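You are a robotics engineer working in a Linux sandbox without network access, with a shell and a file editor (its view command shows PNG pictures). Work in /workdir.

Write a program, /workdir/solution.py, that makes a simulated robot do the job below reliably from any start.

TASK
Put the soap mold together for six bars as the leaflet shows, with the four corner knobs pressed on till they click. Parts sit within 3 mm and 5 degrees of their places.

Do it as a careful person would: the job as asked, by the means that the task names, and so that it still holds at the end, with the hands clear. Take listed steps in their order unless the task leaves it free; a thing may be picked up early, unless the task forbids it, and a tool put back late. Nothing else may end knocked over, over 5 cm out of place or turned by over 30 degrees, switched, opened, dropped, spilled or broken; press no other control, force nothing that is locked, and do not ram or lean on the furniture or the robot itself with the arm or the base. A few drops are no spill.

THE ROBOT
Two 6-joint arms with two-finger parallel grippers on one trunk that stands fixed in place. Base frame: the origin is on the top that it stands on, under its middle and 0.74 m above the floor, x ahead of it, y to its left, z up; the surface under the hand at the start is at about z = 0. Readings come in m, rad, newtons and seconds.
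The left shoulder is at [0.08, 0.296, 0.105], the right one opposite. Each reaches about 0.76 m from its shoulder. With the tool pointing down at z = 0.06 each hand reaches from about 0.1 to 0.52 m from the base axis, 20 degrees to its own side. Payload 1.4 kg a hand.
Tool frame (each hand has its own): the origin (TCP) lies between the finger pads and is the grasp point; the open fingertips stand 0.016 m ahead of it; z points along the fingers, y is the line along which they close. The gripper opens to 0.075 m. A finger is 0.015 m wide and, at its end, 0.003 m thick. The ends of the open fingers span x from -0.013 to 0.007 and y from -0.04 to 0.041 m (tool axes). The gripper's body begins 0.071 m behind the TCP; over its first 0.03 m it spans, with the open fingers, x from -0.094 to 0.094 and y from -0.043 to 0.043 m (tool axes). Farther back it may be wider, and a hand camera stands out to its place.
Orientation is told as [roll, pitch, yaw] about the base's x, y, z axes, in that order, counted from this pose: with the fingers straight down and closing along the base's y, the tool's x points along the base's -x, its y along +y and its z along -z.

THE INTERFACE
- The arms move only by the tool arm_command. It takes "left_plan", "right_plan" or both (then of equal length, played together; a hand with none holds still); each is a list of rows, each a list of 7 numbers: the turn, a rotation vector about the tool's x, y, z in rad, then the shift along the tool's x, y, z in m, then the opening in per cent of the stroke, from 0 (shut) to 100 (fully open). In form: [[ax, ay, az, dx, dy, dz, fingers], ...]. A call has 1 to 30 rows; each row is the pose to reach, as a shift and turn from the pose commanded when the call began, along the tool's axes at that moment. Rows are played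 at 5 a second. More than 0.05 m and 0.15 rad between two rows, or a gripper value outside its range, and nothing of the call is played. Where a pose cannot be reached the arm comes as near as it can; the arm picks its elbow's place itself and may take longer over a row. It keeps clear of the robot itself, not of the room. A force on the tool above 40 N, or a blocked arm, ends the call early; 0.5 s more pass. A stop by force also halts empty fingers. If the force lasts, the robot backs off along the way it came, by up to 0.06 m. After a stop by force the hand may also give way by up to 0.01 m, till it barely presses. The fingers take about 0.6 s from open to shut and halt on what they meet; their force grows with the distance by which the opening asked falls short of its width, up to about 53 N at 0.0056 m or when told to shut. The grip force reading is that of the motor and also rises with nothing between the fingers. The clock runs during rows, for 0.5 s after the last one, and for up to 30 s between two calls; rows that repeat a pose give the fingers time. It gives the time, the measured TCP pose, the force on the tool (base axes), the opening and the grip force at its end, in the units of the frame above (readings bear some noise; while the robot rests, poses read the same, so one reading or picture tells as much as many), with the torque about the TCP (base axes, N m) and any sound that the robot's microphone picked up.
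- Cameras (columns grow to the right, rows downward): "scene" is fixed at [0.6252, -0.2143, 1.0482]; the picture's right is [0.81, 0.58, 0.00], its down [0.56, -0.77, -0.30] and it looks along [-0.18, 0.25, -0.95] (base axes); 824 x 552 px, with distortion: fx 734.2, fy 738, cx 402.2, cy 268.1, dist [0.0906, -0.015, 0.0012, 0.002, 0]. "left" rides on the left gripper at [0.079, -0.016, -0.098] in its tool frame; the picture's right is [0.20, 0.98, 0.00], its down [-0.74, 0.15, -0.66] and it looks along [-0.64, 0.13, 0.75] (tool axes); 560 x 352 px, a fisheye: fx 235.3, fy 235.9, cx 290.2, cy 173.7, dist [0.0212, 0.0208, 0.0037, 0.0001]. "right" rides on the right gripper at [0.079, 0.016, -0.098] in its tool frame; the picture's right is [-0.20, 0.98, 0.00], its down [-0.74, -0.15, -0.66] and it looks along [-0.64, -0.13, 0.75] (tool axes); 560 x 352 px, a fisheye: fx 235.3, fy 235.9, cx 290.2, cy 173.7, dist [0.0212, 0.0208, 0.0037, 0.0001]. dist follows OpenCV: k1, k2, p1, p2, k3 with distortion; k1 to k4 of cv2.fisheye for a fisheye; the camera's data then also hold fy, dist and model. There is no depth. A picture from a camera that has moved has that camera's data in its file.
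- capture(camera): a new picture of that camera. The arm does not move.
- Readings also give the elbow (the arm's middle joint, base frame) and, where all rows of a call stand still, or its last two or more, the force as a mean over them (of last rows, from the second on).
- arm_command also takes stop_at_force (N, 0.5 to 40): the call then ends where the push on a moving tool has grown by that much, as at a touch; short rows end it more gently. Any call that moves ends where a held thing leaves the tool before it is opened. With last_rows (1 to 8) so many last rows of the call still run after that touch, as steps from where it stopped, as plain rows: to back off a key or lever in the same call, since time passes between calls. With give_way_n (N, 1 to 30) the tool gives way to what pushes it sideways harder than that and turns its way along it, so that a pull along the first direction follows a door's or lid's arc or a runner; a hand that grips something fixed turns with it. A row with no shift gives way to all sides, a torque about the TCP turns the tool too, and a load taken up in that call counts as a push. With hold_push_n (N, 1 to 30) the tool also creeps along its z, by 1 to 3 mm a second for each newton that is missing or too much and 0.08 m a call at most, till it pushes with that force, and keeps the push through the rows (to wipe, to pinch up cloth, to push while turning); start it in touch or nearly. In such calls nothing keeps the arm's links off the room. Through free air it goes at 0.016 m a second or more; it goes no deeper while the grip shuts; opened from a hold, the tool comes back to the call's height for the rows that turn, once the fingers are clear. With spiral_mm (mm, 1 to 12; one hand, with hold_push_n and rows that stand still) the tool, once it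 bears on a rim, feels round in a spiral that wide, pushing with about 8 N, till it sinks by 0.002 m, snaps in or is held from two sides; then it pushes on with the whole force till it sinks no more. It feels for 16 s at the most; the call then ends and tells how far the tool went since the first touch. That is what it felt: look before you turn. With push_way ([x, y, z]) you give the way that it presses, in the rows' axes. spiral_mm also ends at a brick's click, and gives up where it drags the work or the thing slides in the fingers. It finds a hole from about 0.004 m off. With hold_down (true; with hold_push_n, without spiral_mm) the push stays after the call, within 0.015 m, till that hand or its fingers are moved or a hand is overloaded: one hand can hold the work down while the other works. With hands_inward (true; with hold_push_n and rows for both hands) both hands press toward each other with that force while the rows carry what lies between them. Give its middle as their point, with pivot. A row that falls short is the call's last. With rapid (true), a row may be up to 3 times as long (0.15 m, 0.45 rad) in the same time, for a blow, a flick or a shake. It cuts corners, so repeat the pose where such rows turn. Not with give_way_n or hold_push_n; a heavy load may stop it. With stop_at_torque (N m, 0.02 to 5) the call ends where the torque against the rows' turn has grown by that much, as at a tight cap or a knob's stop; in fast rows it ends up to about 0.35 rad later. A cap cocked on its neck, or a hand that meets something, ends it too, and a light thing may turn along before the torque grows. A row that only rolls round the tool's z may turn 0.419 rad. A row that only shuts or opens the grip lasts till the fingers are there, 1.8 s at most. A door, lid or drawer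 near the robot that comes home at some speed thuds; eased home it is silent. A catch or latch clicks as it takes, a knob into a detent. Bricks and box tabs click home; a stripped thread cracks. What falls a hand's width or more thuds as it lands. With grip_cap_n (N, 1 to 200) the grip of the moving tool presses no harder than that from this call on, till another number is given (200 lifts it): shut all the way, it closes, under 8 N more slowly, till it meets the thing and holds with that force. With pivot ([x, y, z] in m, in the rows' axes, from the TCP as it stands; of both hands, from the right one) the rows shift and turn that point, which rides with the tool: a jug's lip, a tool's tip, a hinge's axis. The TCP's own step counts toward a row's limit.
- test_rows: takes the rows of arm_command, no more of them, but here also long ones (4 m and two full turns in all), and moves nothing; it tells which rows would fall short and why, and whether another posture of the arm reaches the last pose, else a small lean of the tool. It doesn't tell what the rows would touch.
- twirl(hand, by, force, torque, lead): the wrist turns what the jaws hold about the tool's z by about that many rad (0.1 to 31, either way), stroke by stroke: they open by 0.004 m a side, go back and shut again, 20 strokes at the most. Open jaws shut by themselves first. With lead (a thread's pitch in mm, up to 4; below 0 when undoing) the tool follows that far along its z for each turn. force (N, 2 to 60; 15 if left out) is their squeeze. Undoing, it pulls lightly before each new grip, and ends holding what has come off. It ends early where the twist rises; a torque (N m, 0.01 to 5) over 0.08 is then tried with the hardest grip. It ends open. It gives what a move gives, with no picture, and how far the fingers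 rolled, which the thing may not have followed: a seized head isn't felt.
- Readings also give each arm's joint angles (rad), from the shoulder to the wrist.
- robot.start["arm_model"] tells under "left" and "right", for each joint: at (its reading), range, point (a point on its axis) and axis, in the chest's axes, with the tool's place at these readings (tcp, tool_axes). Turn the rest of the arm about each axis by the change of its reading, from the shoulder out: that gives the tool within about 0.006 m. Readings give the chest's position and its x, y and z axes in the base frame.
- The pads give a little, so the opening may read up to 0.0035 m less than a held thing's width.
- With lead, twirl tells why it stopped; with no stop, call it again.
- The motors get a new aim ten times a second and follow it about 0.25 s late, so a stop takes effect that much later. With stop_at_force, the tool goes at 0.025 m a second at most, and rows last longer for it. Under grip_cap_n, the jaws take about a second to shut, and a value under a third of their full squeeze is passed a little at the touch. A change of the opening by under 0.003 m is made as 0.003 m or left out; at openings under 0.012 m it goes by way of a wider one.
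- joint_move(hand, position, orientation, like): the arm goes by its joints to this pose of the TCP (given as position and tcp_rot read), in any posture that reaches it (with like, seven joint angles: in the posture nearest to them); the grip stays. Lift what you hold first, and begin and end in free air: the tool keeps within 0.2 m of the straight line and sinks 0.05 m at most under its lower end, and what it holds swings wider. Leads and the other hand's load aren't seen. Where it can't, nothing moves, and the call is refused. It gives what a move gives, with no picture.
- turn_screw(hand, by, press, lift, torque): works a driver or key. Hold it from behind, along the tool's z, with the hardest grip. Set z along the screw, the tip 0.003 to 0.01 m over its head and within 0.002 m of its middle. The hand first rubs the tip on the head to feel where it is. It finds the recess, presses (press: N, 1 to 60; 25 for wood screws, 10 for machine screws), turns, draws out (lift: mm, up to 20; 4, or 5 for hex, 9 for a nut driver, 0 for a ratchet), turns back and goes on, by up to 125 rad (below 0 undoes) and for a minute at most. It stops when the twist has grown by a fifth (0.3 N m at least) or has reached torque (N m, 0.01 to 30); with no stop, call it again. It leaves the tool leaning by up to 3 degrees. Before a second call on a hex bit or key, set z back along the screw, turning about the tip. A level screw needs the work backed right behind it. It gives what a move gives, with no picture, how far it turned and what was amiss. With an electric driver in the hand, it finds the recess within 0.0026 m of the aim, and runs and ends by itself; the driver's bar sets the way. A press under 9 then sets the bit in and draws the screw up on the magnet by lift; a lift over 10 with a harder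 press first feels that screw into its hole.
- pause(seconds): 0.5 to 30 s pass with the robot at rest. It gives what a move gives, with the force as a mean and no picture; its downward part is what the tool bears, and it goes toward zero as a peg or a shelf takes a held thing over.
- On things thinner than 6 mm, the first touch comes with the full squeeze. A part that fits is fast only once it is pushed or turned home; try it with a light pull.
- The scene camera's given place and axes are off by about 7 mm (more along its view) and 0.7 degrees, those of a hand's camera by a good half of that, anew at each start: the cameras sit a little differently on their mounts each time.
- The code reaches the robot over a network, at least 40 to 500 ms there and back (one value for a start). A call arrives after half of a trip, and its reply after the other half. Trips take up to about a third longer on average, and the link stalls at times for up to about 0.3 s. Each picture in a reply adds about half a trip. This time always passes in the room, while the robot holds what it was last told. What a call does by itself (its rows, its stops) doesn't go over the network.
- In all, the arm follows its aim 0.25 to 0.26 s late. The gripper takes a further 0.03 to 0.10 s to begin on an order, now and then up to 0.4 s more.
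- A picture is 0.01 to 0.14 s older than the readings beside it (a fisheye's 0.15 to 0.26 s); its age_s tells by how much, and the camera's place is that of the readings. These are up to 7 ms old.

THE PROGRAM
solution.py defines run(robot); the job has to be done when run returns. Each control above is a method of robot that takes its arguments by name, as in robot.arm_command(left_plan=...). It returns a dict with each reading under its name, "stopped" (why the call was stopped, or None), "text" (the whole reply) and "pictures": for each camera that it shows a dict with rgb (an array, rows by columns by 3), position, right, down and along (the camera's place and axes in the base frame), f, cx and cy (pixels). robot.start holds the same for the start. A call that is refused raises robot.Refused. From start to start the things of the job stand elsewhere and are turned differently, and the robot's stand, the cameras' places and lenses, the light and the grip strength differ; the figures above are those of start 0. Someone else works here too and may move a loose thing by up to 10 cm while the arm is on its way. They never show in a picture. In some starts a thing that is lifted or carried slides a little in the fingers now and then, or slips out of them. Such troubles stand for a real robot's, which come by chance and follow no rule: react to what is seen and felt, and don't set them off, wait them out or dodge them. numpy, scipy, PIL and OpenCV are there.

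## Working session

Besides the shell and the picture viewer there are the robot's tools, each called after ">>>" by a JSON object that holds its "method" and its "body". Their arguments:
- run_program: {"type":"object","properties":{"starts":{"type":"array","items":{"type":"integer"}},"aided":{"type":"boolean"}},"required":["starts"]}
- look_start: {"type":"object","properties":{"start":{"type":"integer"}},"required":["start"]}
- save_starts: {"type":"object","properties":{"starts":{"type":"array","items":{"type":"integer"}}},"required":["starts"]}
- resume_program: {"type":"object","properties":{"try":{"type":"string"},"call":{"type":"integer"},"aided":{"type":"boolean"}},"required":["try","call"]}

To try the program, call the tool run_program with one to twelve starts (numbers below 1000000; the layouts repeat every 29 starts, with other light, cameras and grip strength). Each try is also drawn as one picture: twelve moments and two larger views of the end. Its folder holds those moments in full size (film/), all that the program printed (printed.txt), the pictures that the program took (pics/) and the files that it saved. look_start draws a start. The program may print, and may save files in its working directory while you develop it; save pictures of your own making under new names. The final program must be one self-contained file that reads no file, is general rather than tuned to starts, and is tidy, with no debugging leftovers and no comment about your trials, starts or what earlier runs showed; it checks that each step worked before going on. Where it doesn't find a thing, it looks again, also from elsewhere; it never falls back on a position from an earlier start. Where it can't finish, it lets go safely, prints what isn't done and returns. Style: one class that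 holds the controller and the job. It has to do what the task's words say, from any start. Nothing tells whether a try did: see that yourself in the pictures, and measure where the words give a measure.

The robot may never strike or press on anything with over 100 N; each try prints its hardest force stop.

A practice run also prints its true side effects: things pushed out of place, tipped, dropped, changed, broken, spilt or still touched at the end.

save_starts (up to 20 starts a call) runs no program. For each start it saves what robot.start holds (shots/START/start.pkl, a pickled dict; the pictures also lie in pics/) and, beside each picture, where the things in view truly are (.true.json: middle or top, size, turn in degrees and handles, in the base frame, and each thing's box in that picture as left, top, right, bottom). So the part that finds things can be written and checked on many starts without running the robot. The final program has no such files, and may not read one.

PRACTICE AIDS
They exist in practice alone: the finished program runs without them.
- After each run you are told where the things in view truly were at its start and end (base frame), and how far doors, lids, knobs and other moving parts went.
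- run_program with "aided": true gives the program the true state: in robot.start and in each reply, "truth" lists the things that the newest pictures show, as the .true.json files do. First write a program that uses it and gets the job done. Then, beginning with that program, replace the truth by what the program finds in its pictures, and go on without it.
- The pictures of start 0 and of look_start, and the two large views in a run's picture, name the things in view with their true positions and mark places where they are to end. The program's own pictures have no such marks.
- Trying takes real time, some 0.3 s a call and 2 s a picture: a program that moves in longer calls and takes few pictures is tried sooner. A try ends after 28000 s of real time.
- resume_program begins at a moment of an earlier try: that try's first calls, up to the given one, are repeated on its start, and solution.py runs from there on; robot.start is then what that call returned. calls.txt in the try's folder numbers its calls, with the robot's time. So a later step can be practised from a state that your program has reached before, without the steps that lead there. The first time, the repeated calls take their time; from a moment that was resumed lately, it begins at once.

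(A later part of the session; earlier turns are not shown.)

```bash
cd /workdir; cat src/a_head.py
```

```text
"""Puts the six-bar soap mold together: long walls, short walls, long divider, cross dividers, corner knobs.

Everything the cameras see is matched edge by edge against a model of the parts. One Kalman filter holds the poses
of the things together with the errors of the arms and cameras, so each look also calibrates the arm that took it.
"""
from itertools import product
from types import SimpleNamespace as Data

import cv2
import numpy as np
from numpy.linalg import inv, norm
from scipy.spatial.transform import Rotation

MM, DEG = 1e-3, np.pi / 180
X, Y, Z = 0, 1, 2
EYE = np.eye(4)
SIGNS = (-1, 1)


def mesh(*ranges):
    """All combinations of the values, one a row."""
    return np.array(list(product(*ranges)), float)


def piecewise(function, rows, size=400):
    """Applies a function to many rows a few at a time, which spares memory."""
    return np.concatenate([function(rows[first:first + size]) for first in range(0, max(len(rows), 1), size)])


# ---------------------------------------------------------------- poses (all of these also take stacks of poses)

def shift(x=0., y=0., z=0.):
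    place = np.stack(np.broadcast_arrays(x, y, z), -1)
    pose = np.tile(EYE, place.shape[:-1] + (1, 1))
    pose[..., :3, 3] = place
    return pose


def spin(axis, angle):
    pose = np.tile(EYE, np.shape(angle) + (1, 1))
    i, j = (axis + 1) % 3, (axis + 2) % 3
    pose[..., i, i] = pose[..., j, j] = np.cos(angle)
    pose[..., j, i] = np.sin(angle)
    pose[..., i, j] = -pose[..., j, i]
    return pose


def planar(x, y, yaw, z=0.):
    return shift(x, y, z) @ spin(Z, yaw)


def from_vector(vector):
    """The pose that a rotation vector followed by a position stands for."""
    pose = shift(*np.moveaxis(vector[..., 3:], -1, 0))
    pose[..., :3, :3] = Rotation.from_rotvec(vector[..., :3]).as_matrix()
    return pose


def to_vector(pose):
    return np.concatenate([Rotation.from_matrix(pose[..., :3, :3]).as_rotvec(), pose[..., :3, 3]], -1)


def carry(pose, points):
    return points @ pose[..., :3, :3].swapaxes(-1, -2) + pose[..., None, :3, 3]


def yaw_of(pose):
    return np.arctan2(pose[..., 1, 0], pose[..., 0, 0])


def level(pose):
    return planar(*pose[:2, 3], yaw_of(pose))


def wrap(angle, period=2 * np.pi):
    return (angle + period / 2) % period - period / 2


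def between(start, end, share):
    """Poses on the straight way from start to end."""
    return start @ from_vector(np.multiply.outer(share, to_vector(inv(start) @ end)))


def spread(turn, move):
    """Standard deviations of a pose, from degrees about and millimetres along its axes."""
    return np.r_[np.broadcast_to(turn, 3) * DEG, np.broadcast_to(move, 3) * MM]


# ---------------------------------------------------------------- the arms

SIDE, OTHER = {'left': 1, 'right': -1}, {'left': 'right', 'right': 'left'}
FEET = np.array([(0.06, 0.3, 0), (0.06, -0.3, 0), (0, 0, 0)])
BODY = [(FEET[2] + [0.015, 0, 0], FEET[2] + [-0.13, 0, 0.6], 0.048)] + [rod for foot in FEET[:2] for rod in (
    (foot, foot + [0, 0, 0.106], 0.068), (foot + [0, -0.073, 0.031], foot + [0, 0.073, 0.031], 0.05))]
DOWN = np.diag([-1., 1., -1., 1.])
AXES = [Z, Y, Y, Y, X, Z]
LINKS = [shift(0.02), shift(z=0.264), shift(-0.06, 0, 0.245), shift(z=0.074), shift(z=0.0353), shift(0.044, 0, 0.131)]
LOWEST = np.array([-2.57, -1.53, 0.33, -1.53, -1.53, -2.05])
HIGHEST = np.array([2.57, 2.05, 3.05, 1.53, 1.53, 2.05])
STIFFNESS = np.array([80, 80, 80, 10, 10, 10])


def root_of(hand):
    return np.array([0.06, 0.3 * SIDE[hand], 0.105])


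def pointing(yaw, tilt):
    """The tool turned to a heading and tipped that far forward from straight down."""
    return spin(Z, yaw) @ spin(Y, -np.asarray(tilt)) @ DOWN


def arm_frames(hand, joints):
    """The frames of the six joints and of the tool."""
    pose, frames = shift(*root_of(hand)), []
    for index, (axis, link) in enumerate(zip(AXES, LINKS)):
        frames.append(pose @ spin(axis, joints[..., index]))
        pose = frames[-1] @ link
    return np.stack(frames + [pose], -3)


def joints_for(hand, pose):
    """Elbow-up joint angles for a tool pose; out of reach, those of the stretched arm."""
    wrist = pose[..., :3, 3] - 0.1663 * pose[..., :3, Z] - 0.044 * pose[..., :3, X] - root_of(hand)
    heading = np.arctan2(wrist[..., Y], wrist[..., X])
    turn = spin(Z, -heading) @ pose
    pitch = np.arctan2(turn[..., 0, 2], turn[..., 2, 2]) % (2 * np.pi)
    out = np.hypot(wrist[..., X], wrist[..., Y]) - 0.02 - 0.074 * np.sin(pitch)
    up = wrist[..., Z] - 0.074 * np.cos(pitch)
    upper, fore = 0.264, np.hypot(0.245, 0.06)
    bend = np.arccos(np.clip((out ** 2 + up ** 2 - upper ** 2 - fore ** 2) / (2 * upper * fore), -1, 1))
    shoulder = np.arctan2(out, up) - np.arctan2(fore * np.sin(bend), upper + fore * np.cos(bend))
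    elbow = bend + np.arctan2(0.06, 0.245)
    return np.stack([heading, shoulder, elbow, pitch - shoulder - elbow, -np.arcsin(np.clip(turn[..., 1, 2], -1, 1)),
                     np.arctan2(turn[..., 1, 0], turn[..., 1, 1])], -1)


def windup(hand, joints, point, force):
    """How far the soft joints have to be commanded beyond their place to push with a force at a point."""
    links = arm_frames(hand, joints)
    return np.cross(links[range(6), :3, AXES], point - links[:6, :3, 3]) @ force / STIFFNESS


def slack(joints):
    """How far the tightest joint is from its limit; the elbow counts half, as it straightens fast."""
    return np.minimum((joints - LOWEST) * [1, 1, 0.5, 1, 1, 1], HIGHEST - joints).min(-1)


def gripper_boxes(gap):
    """The fingers, slice by slice, and the gripper's body, in the tool frame."""
    slices = ((16, 6, -6, 3), (6, -6, -16, 6), (-6, -18, -26, 11), (-18, -30, -36, 17), (-30, -44, -48, 24),
              (-44, -60, -54, 25))
    fingers = [(far, 8, side * gap / MM / 2, side * (gap / MM / 2 + thick), back, front)
               for front, back, far, thick in slices for side in SIGNS]
    return as_boxes(fingers + [(-94, 7, -45, 45, -100, -60)])


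def arm_balls(hand, joints, gap):
    """Balls that cover an arm: their middles and radii, the fingers' first."""
    fingers = [(x, side * (gap / MM / 2 + y), z, radius) for side in SIGNS for x, y, z, radius in
               ((-5, 1.5, 13, 3.7), (5, 1.5, 13, 3.7), (-5, 2, 3, 5), (3, 2, 3, 5), (-12, 4, -10, 7), (1, 4, -10, 7),
                (-22, 7, -24, 10), (-2, 7, -24, 10), (-34, 12, -44, 15), (-8, 12, -44, 15))]
    body = [ball for side in SIGNS for ball in
            ((-90, 44 * side, -66, 14), (-72, 24 * side, -84, 28), (-20, 24 * side, -84, 28))]
    camera = [(81, -16 * SIDE[hand], -101, 22), (45, -10 * SIDE[hand], -105, 14), (-44, 0, -128, 40)]
    links = {6: fingers + body + camera, 4: [(0, 0, 0, 42)], 3: [(0, 0, 0, 42)],
             2: [(0, 0, 0, 50), (-55, 0, 60, 42), (-60, 0, 120, 36), (-60, 0, 180, 36)],
             1: [(0, 0, 130, 42), (0, 0, 195, 42)]}
    frames = arm_frames(hand, joints)
    middles = [carry(frames[..., link, :, :], np.array(balls)[:, :3] * MM) for link, balls in links.items()]
    return np.concatenate(middles, -2), np.array([ball[3] for balls in links.values() for ball in balls]) * MM


# ---------------------------------------------------------------- shapes (dimensions in millimetres)

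def as_boxes(rows):
    """Rows of (x, x, y, y, z, z) as pairs of lowest and highest corners in metres."""
    return np.sort(np.array(rows, float).reshape(-1, 3, 2), 2).swapaxes(1, 2) * MM


def along_lines(lines, step=MM):
    """Points along line segments, with the step from each to the next."""
    points, steps = [], []
    for start, end in lines:
        count = max(1, round(norm(end - start) / step))
        points.append(start + np.outer((np.arange(count) + 0.5) / count, end - start))
        steps.append(np.tile((end - start) / count, (count, 1)))
    return np.concatenate(points), np.concatenate(steps)


def solid(rows, plain=()):
    """A union of boxes with points on its edges. The plain boxes only hide and obstruct."""
    boxes, unit, lines = as_boxes(rows), np.eye(3, dtype=bool), []
    for (low, high), axis in product(boxes, range(3)):
        for pick in product((False, True), repeat=2):
            start = np.where(np.insert(pick, axis, False), high, low)
            lines.append((start, np.where(unit[axis], high, start)))
    points, steps = along_lines(lines)
    across = np.roll(steps > 0, 1, 1), np.roll(steps > 0, 2, 1)
    filled = 0
    for a, b in product(SIGNS, SIGNS):
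        probe = (points + 0.1 * MM * (a * across[0] + b * across[1]))[:, None]
        filled = filled + ((probe > boxes[:, 0]) & (probe < boxes[:, 1])).all(2).any(1)
    edge = filled % 2 == 1
    return Data(points=points[edge], steps=steps[edge], boxes=as_boxes(list(rows) + list(plain)), kind='solid')


def wireframe(lines, rows=()):
    points, steps = along_lines(np.array(lines, float).reshape(-1, 2, 3) * MM)
    return Data(points=points, steps=steps, boxes=as_boxes(rows), kind='wire')


def plate(thickness, *bands):
    """An upright plate along x, standing on z = 0, from bands (x, x, z, z) that are mirrored about its middle."""
    shape = solid([(side * x0, side * x1, -thickness / 2, thickness / 2, z0, z1)
                   for x0, x1, z0, z1 in bands for side in SIGNS])
    shape.half = shape.boxes[..., X].max()
    shape.thickness, shape.inside = thickness * MM, mesh(np.linspace(-0.8, 0.8, 25) * shape.half, [0], range(5, 46, 5))
    shape.inside[:, Z] *= MM
    return shape


def base_shape():
    rows, pins = [(-110, 110, -76, 76, 3, 22)], []
    fins = [(3.9 * side, 7.1 * side) for side in SIGNS]
    post = [(-6, 10, -6, 10)] + [(-14, -6, *fin) for fin in fins] + [(*fin, -14, -6) for fin in fins]
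    for a, b in product(SIGNS, SIGNS):
        rows += [(a * (90 + x0), a * (90 + x1), b * (56 + y0), b * (56 + y1), 22, 72.5) for x0, x1, y0, y1 in post]
        pins.append((a * 87, a * 93, b * 53, b * 59, 72.5, 83))
    return solid(rows, pins)


def leaflet_shape():
    """The leaflet's easel: the outline of its printed face, and steps that enclose it."""
    corners = [(-212, -90, 3), (212, -90, 3), (212, 62, 262), (-212, 62, 262)]
    steps = [(-212, 212, -97 + 147 * z / 265, 97, z, z + 26.5) for z in np.arange(10) * 26.5]
    return wireframe([corners[i - 1] + corners[i] for i in range(4)], steps)


def finger_shape(hand):
    """The outline of the open fingers as their own camera sees it."""
    lines = np.array([(-0.3, 37, 15.4, -51.3, 39.2, -48.8), (7.6, 40.8, 9, 7.3, 45.4, -15.2),
                      (7.8, 45.4, -15.4, 7.7, 61.5, -53.9), (-1.9, -34.5, 11.6, -42.1, -36.4, -34.4),
                      (8.8, -37.8, 7.9, 8.1, -42.2, -12.6), (8.8, -41, -12.6, 8.6, -55.4, -46.6),
                      (7.4, -57.9, -47, 7.8, -57.9, -67.1), (6.5, -14.1, -63.7, 5.7, -2.7, -63.5),
                      (-0.9, 0.6, -70.2, -0.9, 28.7, -70.2), (9.7, 36.7, 9.1, 9.6, 39.3, 9.5),
                      (9.3, -37.6, 9.7, 8.9, -34.5, 10.3)])
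    return wireframe(lines * np.tile([1, -SIDE[hand], 1], 2))


FLOOR, POST_TOP, BOARD_TOP = 22 * MM, 72.5 * MM, 10 * MM
KNOB_RADIUS, KNOB_HALF = 14.5 * MM, 8.5 * MM
WIDTH, MIDDLE = 50 * MM, shift(z=25 * MM)
POSTS = np.array([(a * 90 * MM, b * 56 * MM, POST_TOP) for a, b in product(SIGNS, SIGNS)])
KNOB = Data(boxes=as_boxes([(-13.5, 13.5, -7, 7, -8.5, 8.5), (-7, 7, -13.5, 13.5, -8.5, 8.5),
                            (-11, 11, -11, 11, -8.5, 8.5)]), kind='knob', thickness=2 * KNOB_RADIUS)
KNOBS = [f'knob {index}' for index in range(4)]
PLATES = {
    'long wall': plate(6, (0, 83, 0, 35.7), (0, 26.35, 35.7, 50), (31.65, 83, 35.7, 50)),
    'short wall': plate(6, (0, 49, 0, 35.7), (2.65, 49, 35.7, 50)),
    'long divider': plate(4, (0, 86.3, 0, 24.6), (0, 26.4, 24.6, 50), (31.6, 86.3, 24.6, 50), (86.3, 93, 36.3, 50)),
    'cross divider': plate(4, (2.65, 52.15, 0, 25.8), (0, 52.15, 25.8, 50), (52.15, 59, 36.3, 50), (0, 16.8, 50, 70))}
STANDS = {
    'long board': [(kind, planar(0, y * MM, 0, BOARD_TOP)) for kind, y in
                   (('long wall', -65), ('long wall', 5), ('long divider', 75))],
    'short board': [(kind, planar(x * MM, 45 * MM, 90 * DEG, BOARD_TOP)) for kind, x in
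                    (('short wall', -72), ('short wall', -20), ('cross divider', 32), ('cross divider', 84))]}
SEATS = {
    'long wall': [planar(0, side * 56 * MM, 0, FLOOR) for side in SIGNS],
    'short wall': [planar(side * 90 * MM, 0, 90 * DEG, FLOOR) for side in SIGNS],
    'long divider': [planar(0, 0, 0, FLOOR)],
    'cross divider': [planar(side * 29 * MM, 0, 90 * DEG, FLOOR) for side in SIGNS],
    'knob': [shift(*post + [0, 0, KNOB_HALF]) for post in POSTS]}


def clips_of(part):
    """The board that a plate comes on, and its pose there."""
    board = 'long board' if part.startswith('long') else 'short board'
    return board, STANDS[board][int(part[-1])][1]


def board_shape(name):
    """A parts board with the clips that its plates stand in."""
    rows = [(-115, 115, -120, 120, 0, 10)]
    for (kind, stand), a, b in product(STANDS[name], SIGNS, SIGNS):
        half = PLATES[kind].thickness / MM / 2
        clip = np.array([(a * 27.4, b * (half + 1.4), 0), (a * 42.6, b * (half + 7.2), 14)])
        rows.append((carry(stand, clip * MM) / MM).T.round(3).ravel())
    return solid(rows)


def knob_outline(eye):
    """Points on the edges of a knob that is seen from the eye, with their steps."""
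    angles = np.linspace(0, 2 * np.pi, 90, endpoint=False)
    outward = np.c_[np.cos(angles), np.sin(angles), 0 * angles]
    radius, half = KNOB_RADIUS - 0.3 * MM, KNOB_HALF - 0.4 * MM  # its rims are rounded
    near = outward @ eye > radius
    points, steps = [], []
    for side in SIGNS:
        rim = outward[near | (side * eye[Z] > half)]
        points.append(radius * rim + [0, 0, side * half])
        steps.append(np.cross([0, 0, MM], rim))
    for flank in radius * outward[near != np.roll(near, 1)]:
        more = along_lines([(flank - [0, 0, half], flank + [0, 0, half])])
        points.append(more[0])
        steps.append(more[1])
    return np.concatenate(points), np.concatenate(steps)


def knob_height(tilt):
    """How high a knob's middle is over what it rests on."""
    return KNOB_RADIUS * abs(np.sin(tilt)) + KNOB_HALF * abs(np.cos(tilt))


def hidden(points, eye, boxes, skin=0.2 * MM):
    """Which of the points the boxes hide from the eye."""
    def crossed(ends, boxes):
        ray = (eye - ends)[:, None] + 1e-12
        a, b = (boxes[:, 0] + skin - ends[:, None]) / ray, (boxes[:, 1] - skin - ends[:, None]) / ray
        enter, leave = np.minimum(a, b).max(2), np.maximum(a, b).min(2)
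        return ((enter < leave) & (leave > 0) & (enter < 1)).any(1)

    suspect = crossed(points, np.array([[boxes[:, 0].min(0), boxes[:, 1].max(0)]]))
    suspect[suspect] = crossed(points[suspect], boxes)
    return suspect


def eclipsed(points, eye, middles, radii):
    """Which of the points some balls hide from the eye, or nearly so."""
    rays, ends = points - eye, middles - eye
    share = np.clip(rays @ ends.T / (rays ** 2).sum(1)[:, None], 0, 1)
    return (norm(share[..., None] * rays[:, None] - ends, axis=2) < radii + 8 * MM).any(1)


def distance_to(boxes, points):
    """Signed distance from each point to the nearest box."""
    beyond = np.maximum(boxes[:, 0] - points[..., None, :], points[..., None, :] - boxes[:, 1])
    return (norm(np.maximum(beyond, 0), axis=-1) + np.minimum(beyond.max(-1), 0)).min(-1)


def distance_to_rod(points, start, end):
    share = np.clip((points - start) @ (end - start) / norm(end - start) ** 2, 0, 1)
    return norm(points - start - share[..., None] * (end - start), axis=-1)


# ---------------------------------------------------------------- pictures

def camera_pose(shot):
    pose = shift(*shot['position'])
    pose[:3, :3] = Rotation.from_matrix(np.c_[shot['right'], shot['down'], shot['along']]).as_matrix()
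    return pose


def develop(camera, shot):
    """A picture with its lens data and a smoothed copy in which dark and bright edges weigh more alike."""
    rgb = np.asarray(shot['rgb'], np.float32)
    return Data(camera=camera, lens=shot, rgb=rgb, size=np.array(rgb.shape[1::-1]), wanted=True, gaps=None, odds={},
                smooth=cv2.GaussianBlur(rgb, (0, 0), 0.7))


def project(picture, points):
    """Pixels of points that are given in the camera's frame."""
    lens = picture.lens
    k = lens['dist']
    x, y, z = np.moveaxis(points, -1, 0)
    if lens['model'] == 'fisheye':
        radius = np.hypot(x, y) + 1e-9
        angle = np.arctan2(radius, z)
        square = np.minimum(angle * angle, 2.5)
        scale = angle * (1 + square * (k[0] + square * (k[1] + square * (k[2] + square * k[3])))) / radius
        u, v = x * scale, y * scale
    else:
        x, y = x / np.maximum(z, 1e-3), y / np.maximum(z, 1e-3)
        square = np.minimum(x * x + y * y, 1.5)
        scale = 1 + square * (k[0] + square * (k[1] + square * k[4]))
        u = x * scale + 2 * k[2] * x * y + k[3] * (square + 2 * x * x)
        v = y * scale + k[2] * (square + 2 * y * y) + 2 * k[3] * x * y
    return np.stack([lens['f'] * u + lens['cx'], lens['fy'] * v + lens['cy']], -1)


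def in_view(picture, pixels):
    inside = ((pixels > 2) & (pixels < picture.size - 3)).all(-1)
    if picture.lens['model'] == 'fisheye':
        inside &= norm(pixels - [picture.lens['cx'], picture.lens['cy']], axis=-1) < 1.15 * picture.lens['f']
    return inside


def sample(image, pixels, how=cv2.INTER_LINEAR):
    return cv2.remap(image, pixels.astype(np.float32), None, how, borderMode=cv2.BORDER_REPLICATE)


def nearest_edges(picture, pixels, normals, reach):
    """For each pixel, how far along its normal the best edge lies, and how clear that edge is (0 to 1)."""
    offsets = np.arange(-reach - 1, reach + 1.01, 0.5)
    line = pixels[:, None] + offsets[:, None] * normals[:, None]
    tangent = normals[:, None, ::-1] * [1, -1]
    profile = sum(sample(picture.smooth, line + side * tangent, cv2.INTER_CUBIC) for side in (-1, 0, 1)) / 3
    slope = np.sqrt(((profile[:, 2:] - profile[:, :-2]) ** 2).mean(2))
    before, peak, after, offsets = slope[:, :-2], slope[:, 1:-1], slope[:, 2:], offsets[2:-2]
    merit = np.where((peak > before) & (peak >= after), np.sqrt(peak), 0) * np.exp(-(offsets / reach) ** 2 / 0.72)
    best = np.arange(len(pixels)), merit.argmax(1)
    fine = 0.25 * (before - after)[best] / np.minimum((before - 2 * peak + after)[best], -1e-6)
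    clear = np.clip((peak[best] - 1) / 5, 0, 1) * (merit[best] > 0)
    return offsets[best[1]] + np.clip(fine, -0.5, 0.5), clear


def edge_gaps(picture):
    """For eight directions of the normal, each pixel's distance to the next wanted edge of about that direction."""
    if picture.gaps is None:
        image = cv2.GaussianBlur(picture.smooth, (0, 0), 0.8)
        dx, dy = cv2.Sobel(image, -1, 1, 0), cv2.Sobel(image, -1, 0, 1)
        edges = (cv2.Canny(dx.astype(np.int16), dy.astype(np.int16), 14, 32, L2gradient=True) > 0) & picture.wanted
        angle = np.arctan2(2 * (dx * dy).sum(2), (dx * dx - dy * dy).sum(2)) / 2
        picture.gaps = np.stack([
            cv2.distanceTransform(np.uint8(~edges | (abs(wrap(angle - k * np.pi / 8, np.pi)) > 0.36)), cv2.DIST_L2, 3)
            for k in range(8)])
    return picture.gaps


def edge_odds(picture, blur, pixels, normals):
    """How much nearer than usual some pixels are to an edge that has about their normal."""
    if blur not in picture.odds:
        near = np.exp(-0.5 * (np.minimum(edge_gaps(picture), 50) / blur) ** 2)
        picture.odds[blur] = np.float16(near - 0.7 * np.stack([cv2.blur(layer, (41, 41)) for layer in near]))
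    sector = np.int32(np.round(np.arctan2(normals[..., 1], normals[..., 0]) * 8 / np.pi)) % 8
    column, row = np.moveaxis(np.int32(np.clip(pixels + 0.5, 0, picture.size - 1)), -1, 0)
    return np.float32(picture.odds[blur][sector, row, column]) * in_view(picture, pixels)


def changed(picture, before):
    """Where a picture differs from an earlier one of the same view."""
    change = cv2.GaussianBlur(abs(picture.smooth - before.smooth).max(2), (0, 0), 1.5)
    return change > 2 * np.median(change) + 5


def plate_support(picture, shape, views, blur):
    """How well a picture's edges bear out the outline of a plate's face, for many poses of it before the camera."""
    face, views = np.flatnonzero(shape.points[:, Y] > 0.499 * shape.thickness)[::5], np.float32(views)
    pixels, ahead = (project(picture, carry(views, np.float32(shape.points[face] + step)))
                     for step in (0, shape.steps[face]))
    normals = (ahead - pixels)[..., ::-1] * [-1, 1]
    lengths = norm(normals, axis=-1) + 1e-9
    facing = abs((views[:, :3, Y] * views[:, :3, 3]).sum(1)) / norm(views[:, :3, 3], axis=1)
    return (edge_odds(picture, blur, pixels, normals) * lengths).mean(1) / lengths.max(1) * np.minimum(0.7 + facing, 1)


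def colour_cues(rgb, table):
    """How much each pixel looks like the boards' wood, the walls' green, white plastic or print, and how dark."""
    red, green, blue = np.moveaxis(np.float32(rgb / table), -1, 0) + 0.05
    grey = np.minimum(green, 1.15 * blue)
    paper = cv2.morphologyEx(grey, cv2.MORPH_CLOSE, np.ones((9, 9)))
    return {'wood': np.clip(np.minimum(red - blue, 4 * (red - green) + 0.2) / red / 0.4, 0, 1),
            'green': np.clip((green - np.maximum(red, blue)) / green / 0.12, 0, 1),
            'white': np.clip(np.log(np.minimum(red, grey)), -0.1, 0.5),
            'print': np.clip((paper - grey) / paper / 0.15 - 0.3, 0, 1) * np.clip((paper - 0.95) / 0.15, 0, 1),
            'dark': -np.log(np.maximum(red, np.maximum(green, blue)))}


def rim_pattern(cue, height, half_x, half_y, width=0.015):
    """Patches (cue, height, x, y, half sizes, weight) that favour a rectangle which has the cue and ends there."""
    return [patch for side, out in product(SIGNS, SIGNS) for patch in (
        (cue, height, side * (half_x + out * width / 2), 0, width / 2, half_y, -out / 4),
        (cue, height, 0, side * (half_y + out * width / 2), half_x, width / 2, -out / 4))]


def board_pattern(name):
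    walls = [(stand[:2, 3], abs(stand[:2, X]) * PLATES[kind].half + 0.006) for kind, stand in STANDS[name]
             if 'wall' in kind]
    return rim_pattern('wood', BOARD_TOP, 0.115, 0.12) + [('green', 0.045, *at, *half, 0.3) for at, half in walls]


PATTERNS = {
    'base': rim_pattern('white', FLOOR, 0.11, 0.076) + [('print', FLOOR, 0, 0, 0.12, 0.09, -0.5)],
    'long board': board_pattern('long board'),
    'short board': board_pattern('short board'),
    'leaflet': [('white', 0, 0, -0.09 - out * 0.01, 0.21, 0.01, -out) for out in SIGNS]
    + [('print', 0, 0, -0.135, 0.21, 0.04, -3)]
    + [patch for z in (0.03, 0.06, 0.09, 0.15, 0.2) for patch in (
        ('print', z, 0, 0.555 * z - 0.097, 0.2, 0.016, 1), ('print', z, -0.24, 0.555 * z - 0.097, 0.025, 0.016, -0.2),
        ('print', z, 0.24, 0.555 * z - 0.097, 0.025, 0.016, -0.2))]}
SHAPES = {'base': base_shape(), 'long board': board_shape('long board'), 'short board': board_shape('short board'),
          'leaflet': leaflet_shape()}
VAGUE = dict.fromkeys(SHAPES, spread((0.05, 0.05, 4), (6, 6, 0.2))) | {'leaflet': spread((1, 0.3, 4), (30, 25, 3))}
SCENE_ERROR, JOINT_ERROR = spread(0.6, (6, 6, 12)), np.full(6, 2.2 * DEG)
PLAY, TOOL_PLAY = np.full(6, 0.3 * DEG), spread(0.1, 0.8)
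IN_CLIPS = spread((1.5, 0.1, 0.5), (1.5, 0.6, 0.1))
GRIPPED = spread((0.8, 0.4, 0.8), (0.8, 1, 0.8))
SLIPPED, SLID = spread((2, 5, 2), (4, 1, 4)), spread((1, 12, 1), (12, 0.5, 15))
IN_HAND, CREEP = spread((0.2, 0.05, 0.2), 0.2), spread((0, 0, 0.1), (0.2, 0.2, 0))
GOOD_FIT, SURE_FIT = 0.45, 0.6

# ---------------------------------------------------------------- grips

TILTS = np.arange(25, 56, 5) * DEG
GRIP_AT = {'long wall': -0.048, 'short wall': -0.016, 'long divider': -0.05, 'cross divider': -0.03}
EDGE_AT = {'long wall': (0.012, 0.068), 'short wall': (0.026, 0.037), 'long divider': (0.012, 0.07),
           'cross divider': (0.041,)}
HALF_TURNS = spin(Z, np.array([0, np.pi]))
HOVER = 0.075
COMFORT = 0.2
PRESS_TILTS = np.arange(10, 36, 5) * DEG
KNOB_TILTS = np.arange(-35, 46, 5) * DEG
ANY_TILTS = np.arange(-130, 131, 10) * DEG
HEADINGS = np.arange(0, 360, 15) * DEG
KNOB_GAP, TIGHT_GAP, EDGE_GAP, FACE_GAP = 0.046, 0.037, 0.066, 0.026
SPARE = 0.026
LEAN = 11 * DEG
FETCH_ZONE = as_boxes([(-115, 190, -110, 110, 0, 10), (-115, 115, -120, 120, 0, 10)])
SHELF, CORNER = 0.6, np.array([1.1, 0.42, 0])
FOLDED, PEERING = (-0.55, 1.4, 1.35, 0, 0), (-0.3, 1.76, 1.41, 0, 0)


def plate_grips(kind):
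    """Tool poses in a plate's frame, by end and tilt. From there the hand camera sees along the plate."""
    return HALF_TURNS[:, None] @ shift(GRIP_AT[kind], 0, 0.042) @ pointing(0, TILTS)


def loose_grips(kind):
    """All tool poses in a plate's frame that may pick it up: by its faces from top or foot, or by its long edges."""
    shape = PLATES[kind]
    places = [side * x for x in EDGE_AT[kind] + (GRIP_AT[kind],) for side in SIGNS]
    x, roll, tilt = mesh(places, np.arange(4) * np.pi / 2, np.arange(-35, 56, 10) * DEG).T
    by_faces = abs(np.cos(roll)) > 0.5
    depth = np.where(by_faces, 17 * MM, -shape.thickness / 2 - 2 * MM)
    tips = shift(4 * MM * np.sign(-tilt), 0, -16 * MM) * ~by_faces[:, None, None] + EYE * by_faces[:, None, None]
    grips = MIDDLE @ spin(X, roll) @ shift(x, 0, depth) @ pointing(0, tilt) @ tips
    return np.concatenate(HALF_TURNS[:, None] @ grips)


def by_edges(grip):
    """Whether the fingers close on a plate's edges."""
    return abs(grip[..., Z, Y]) > 0.7


def well_held(kind, grips):
    """Whether tool poses in a plate's frame are near enough to the usual grips to put it into the mold."""
    off = inv(plate_grips(kind).reshape(-1, 4, 4)) @ grips[..., None, :, :]
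    aligned = (off[..., Z, Z] > np.cos(8 * DEG)) & (off[..., X, X] > 0)
    return (aligned & (norm(off[..., :3, 3], axis=-1) < 0.014)).any(-1)


def heading_to(hand, places):
    away = places - root_of(hand)
    return np.arctan2(away[..., Y], away[..., X])


def pinching(places, headings, tilts, depth=3 * MM):
    """Tool poses that have the middle of a knob that deep between the fingertips."""
    return shift(*np.moveaxis(places, -1, 0)) @ pointing(headings, tilts) @ shift(-2 * MM, 0, depth - 16 * MM)


def backed(tools, distance):
    """Tool poses drawn back by about a distance, half along the fingers and half upward in their plane."""
    return tools @ shift(distance / 2 * tools[..., Z, X], 0, distance / 2 * (tools[..., Z, Z] - 1))


def rim_of(name):
    """Points round the foot of the base or of a board."""
    low, high = SHAPES[name].boxes[0]
    corners = np.array([(low[X], low[Y]), (high[X], low[Y]), (high[X], high[Y]), (low[X], high[Y])])
    corners = np.c_[corners, np.full(4, 0.008)]
    return np.r_[corners, along_lines(zip(corners, np.roll(corners, 1, 0)), 0.025)[0]]


def pushed(board, length, turn, steps=8):
    """Where a board slides, step by step, when it is pushed at its back and steered round by a turn at first."""
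    poses, step = [board], length / steps
    for turned in np.diff(np.clip(turn, *np.outer(SIGNS, 6 * step * np.arange(steps + 1)))):
        poses.append(poses[-1] @ planar(step, step * turned / 2, turned))
    return np.array(poses)


def towed(base, post, moves, steps=8):
    """Where the base slides, step by step, while a post is moved straight: by (x, y, sense of the grip's twist)."""
    grip, yaw, poses = carry(base, post[None])[:, :2], np.full(len(moves), yaw_of(base)), []
    step = moves[:, :2] / steps
    for _ in range(steps):
        lever = spin(Z, yaw)[:, :2, :2] @ post[:2]
        trail = (lever[:, X] * step[:, Y] - lever[:, Y] * step[:, X]) / (0.13 ** 2 + post[:2] @ post[:2])
        yaw, grip = yaw + 1.1 * trail + 1.54 * moves[:, 2] * norm(step, axis=1), grip + step
        poses.append(planar(*grip.T, yaw) @ shift(-post[X], -post[Y]))
    return np.stack(poses, 1)
```

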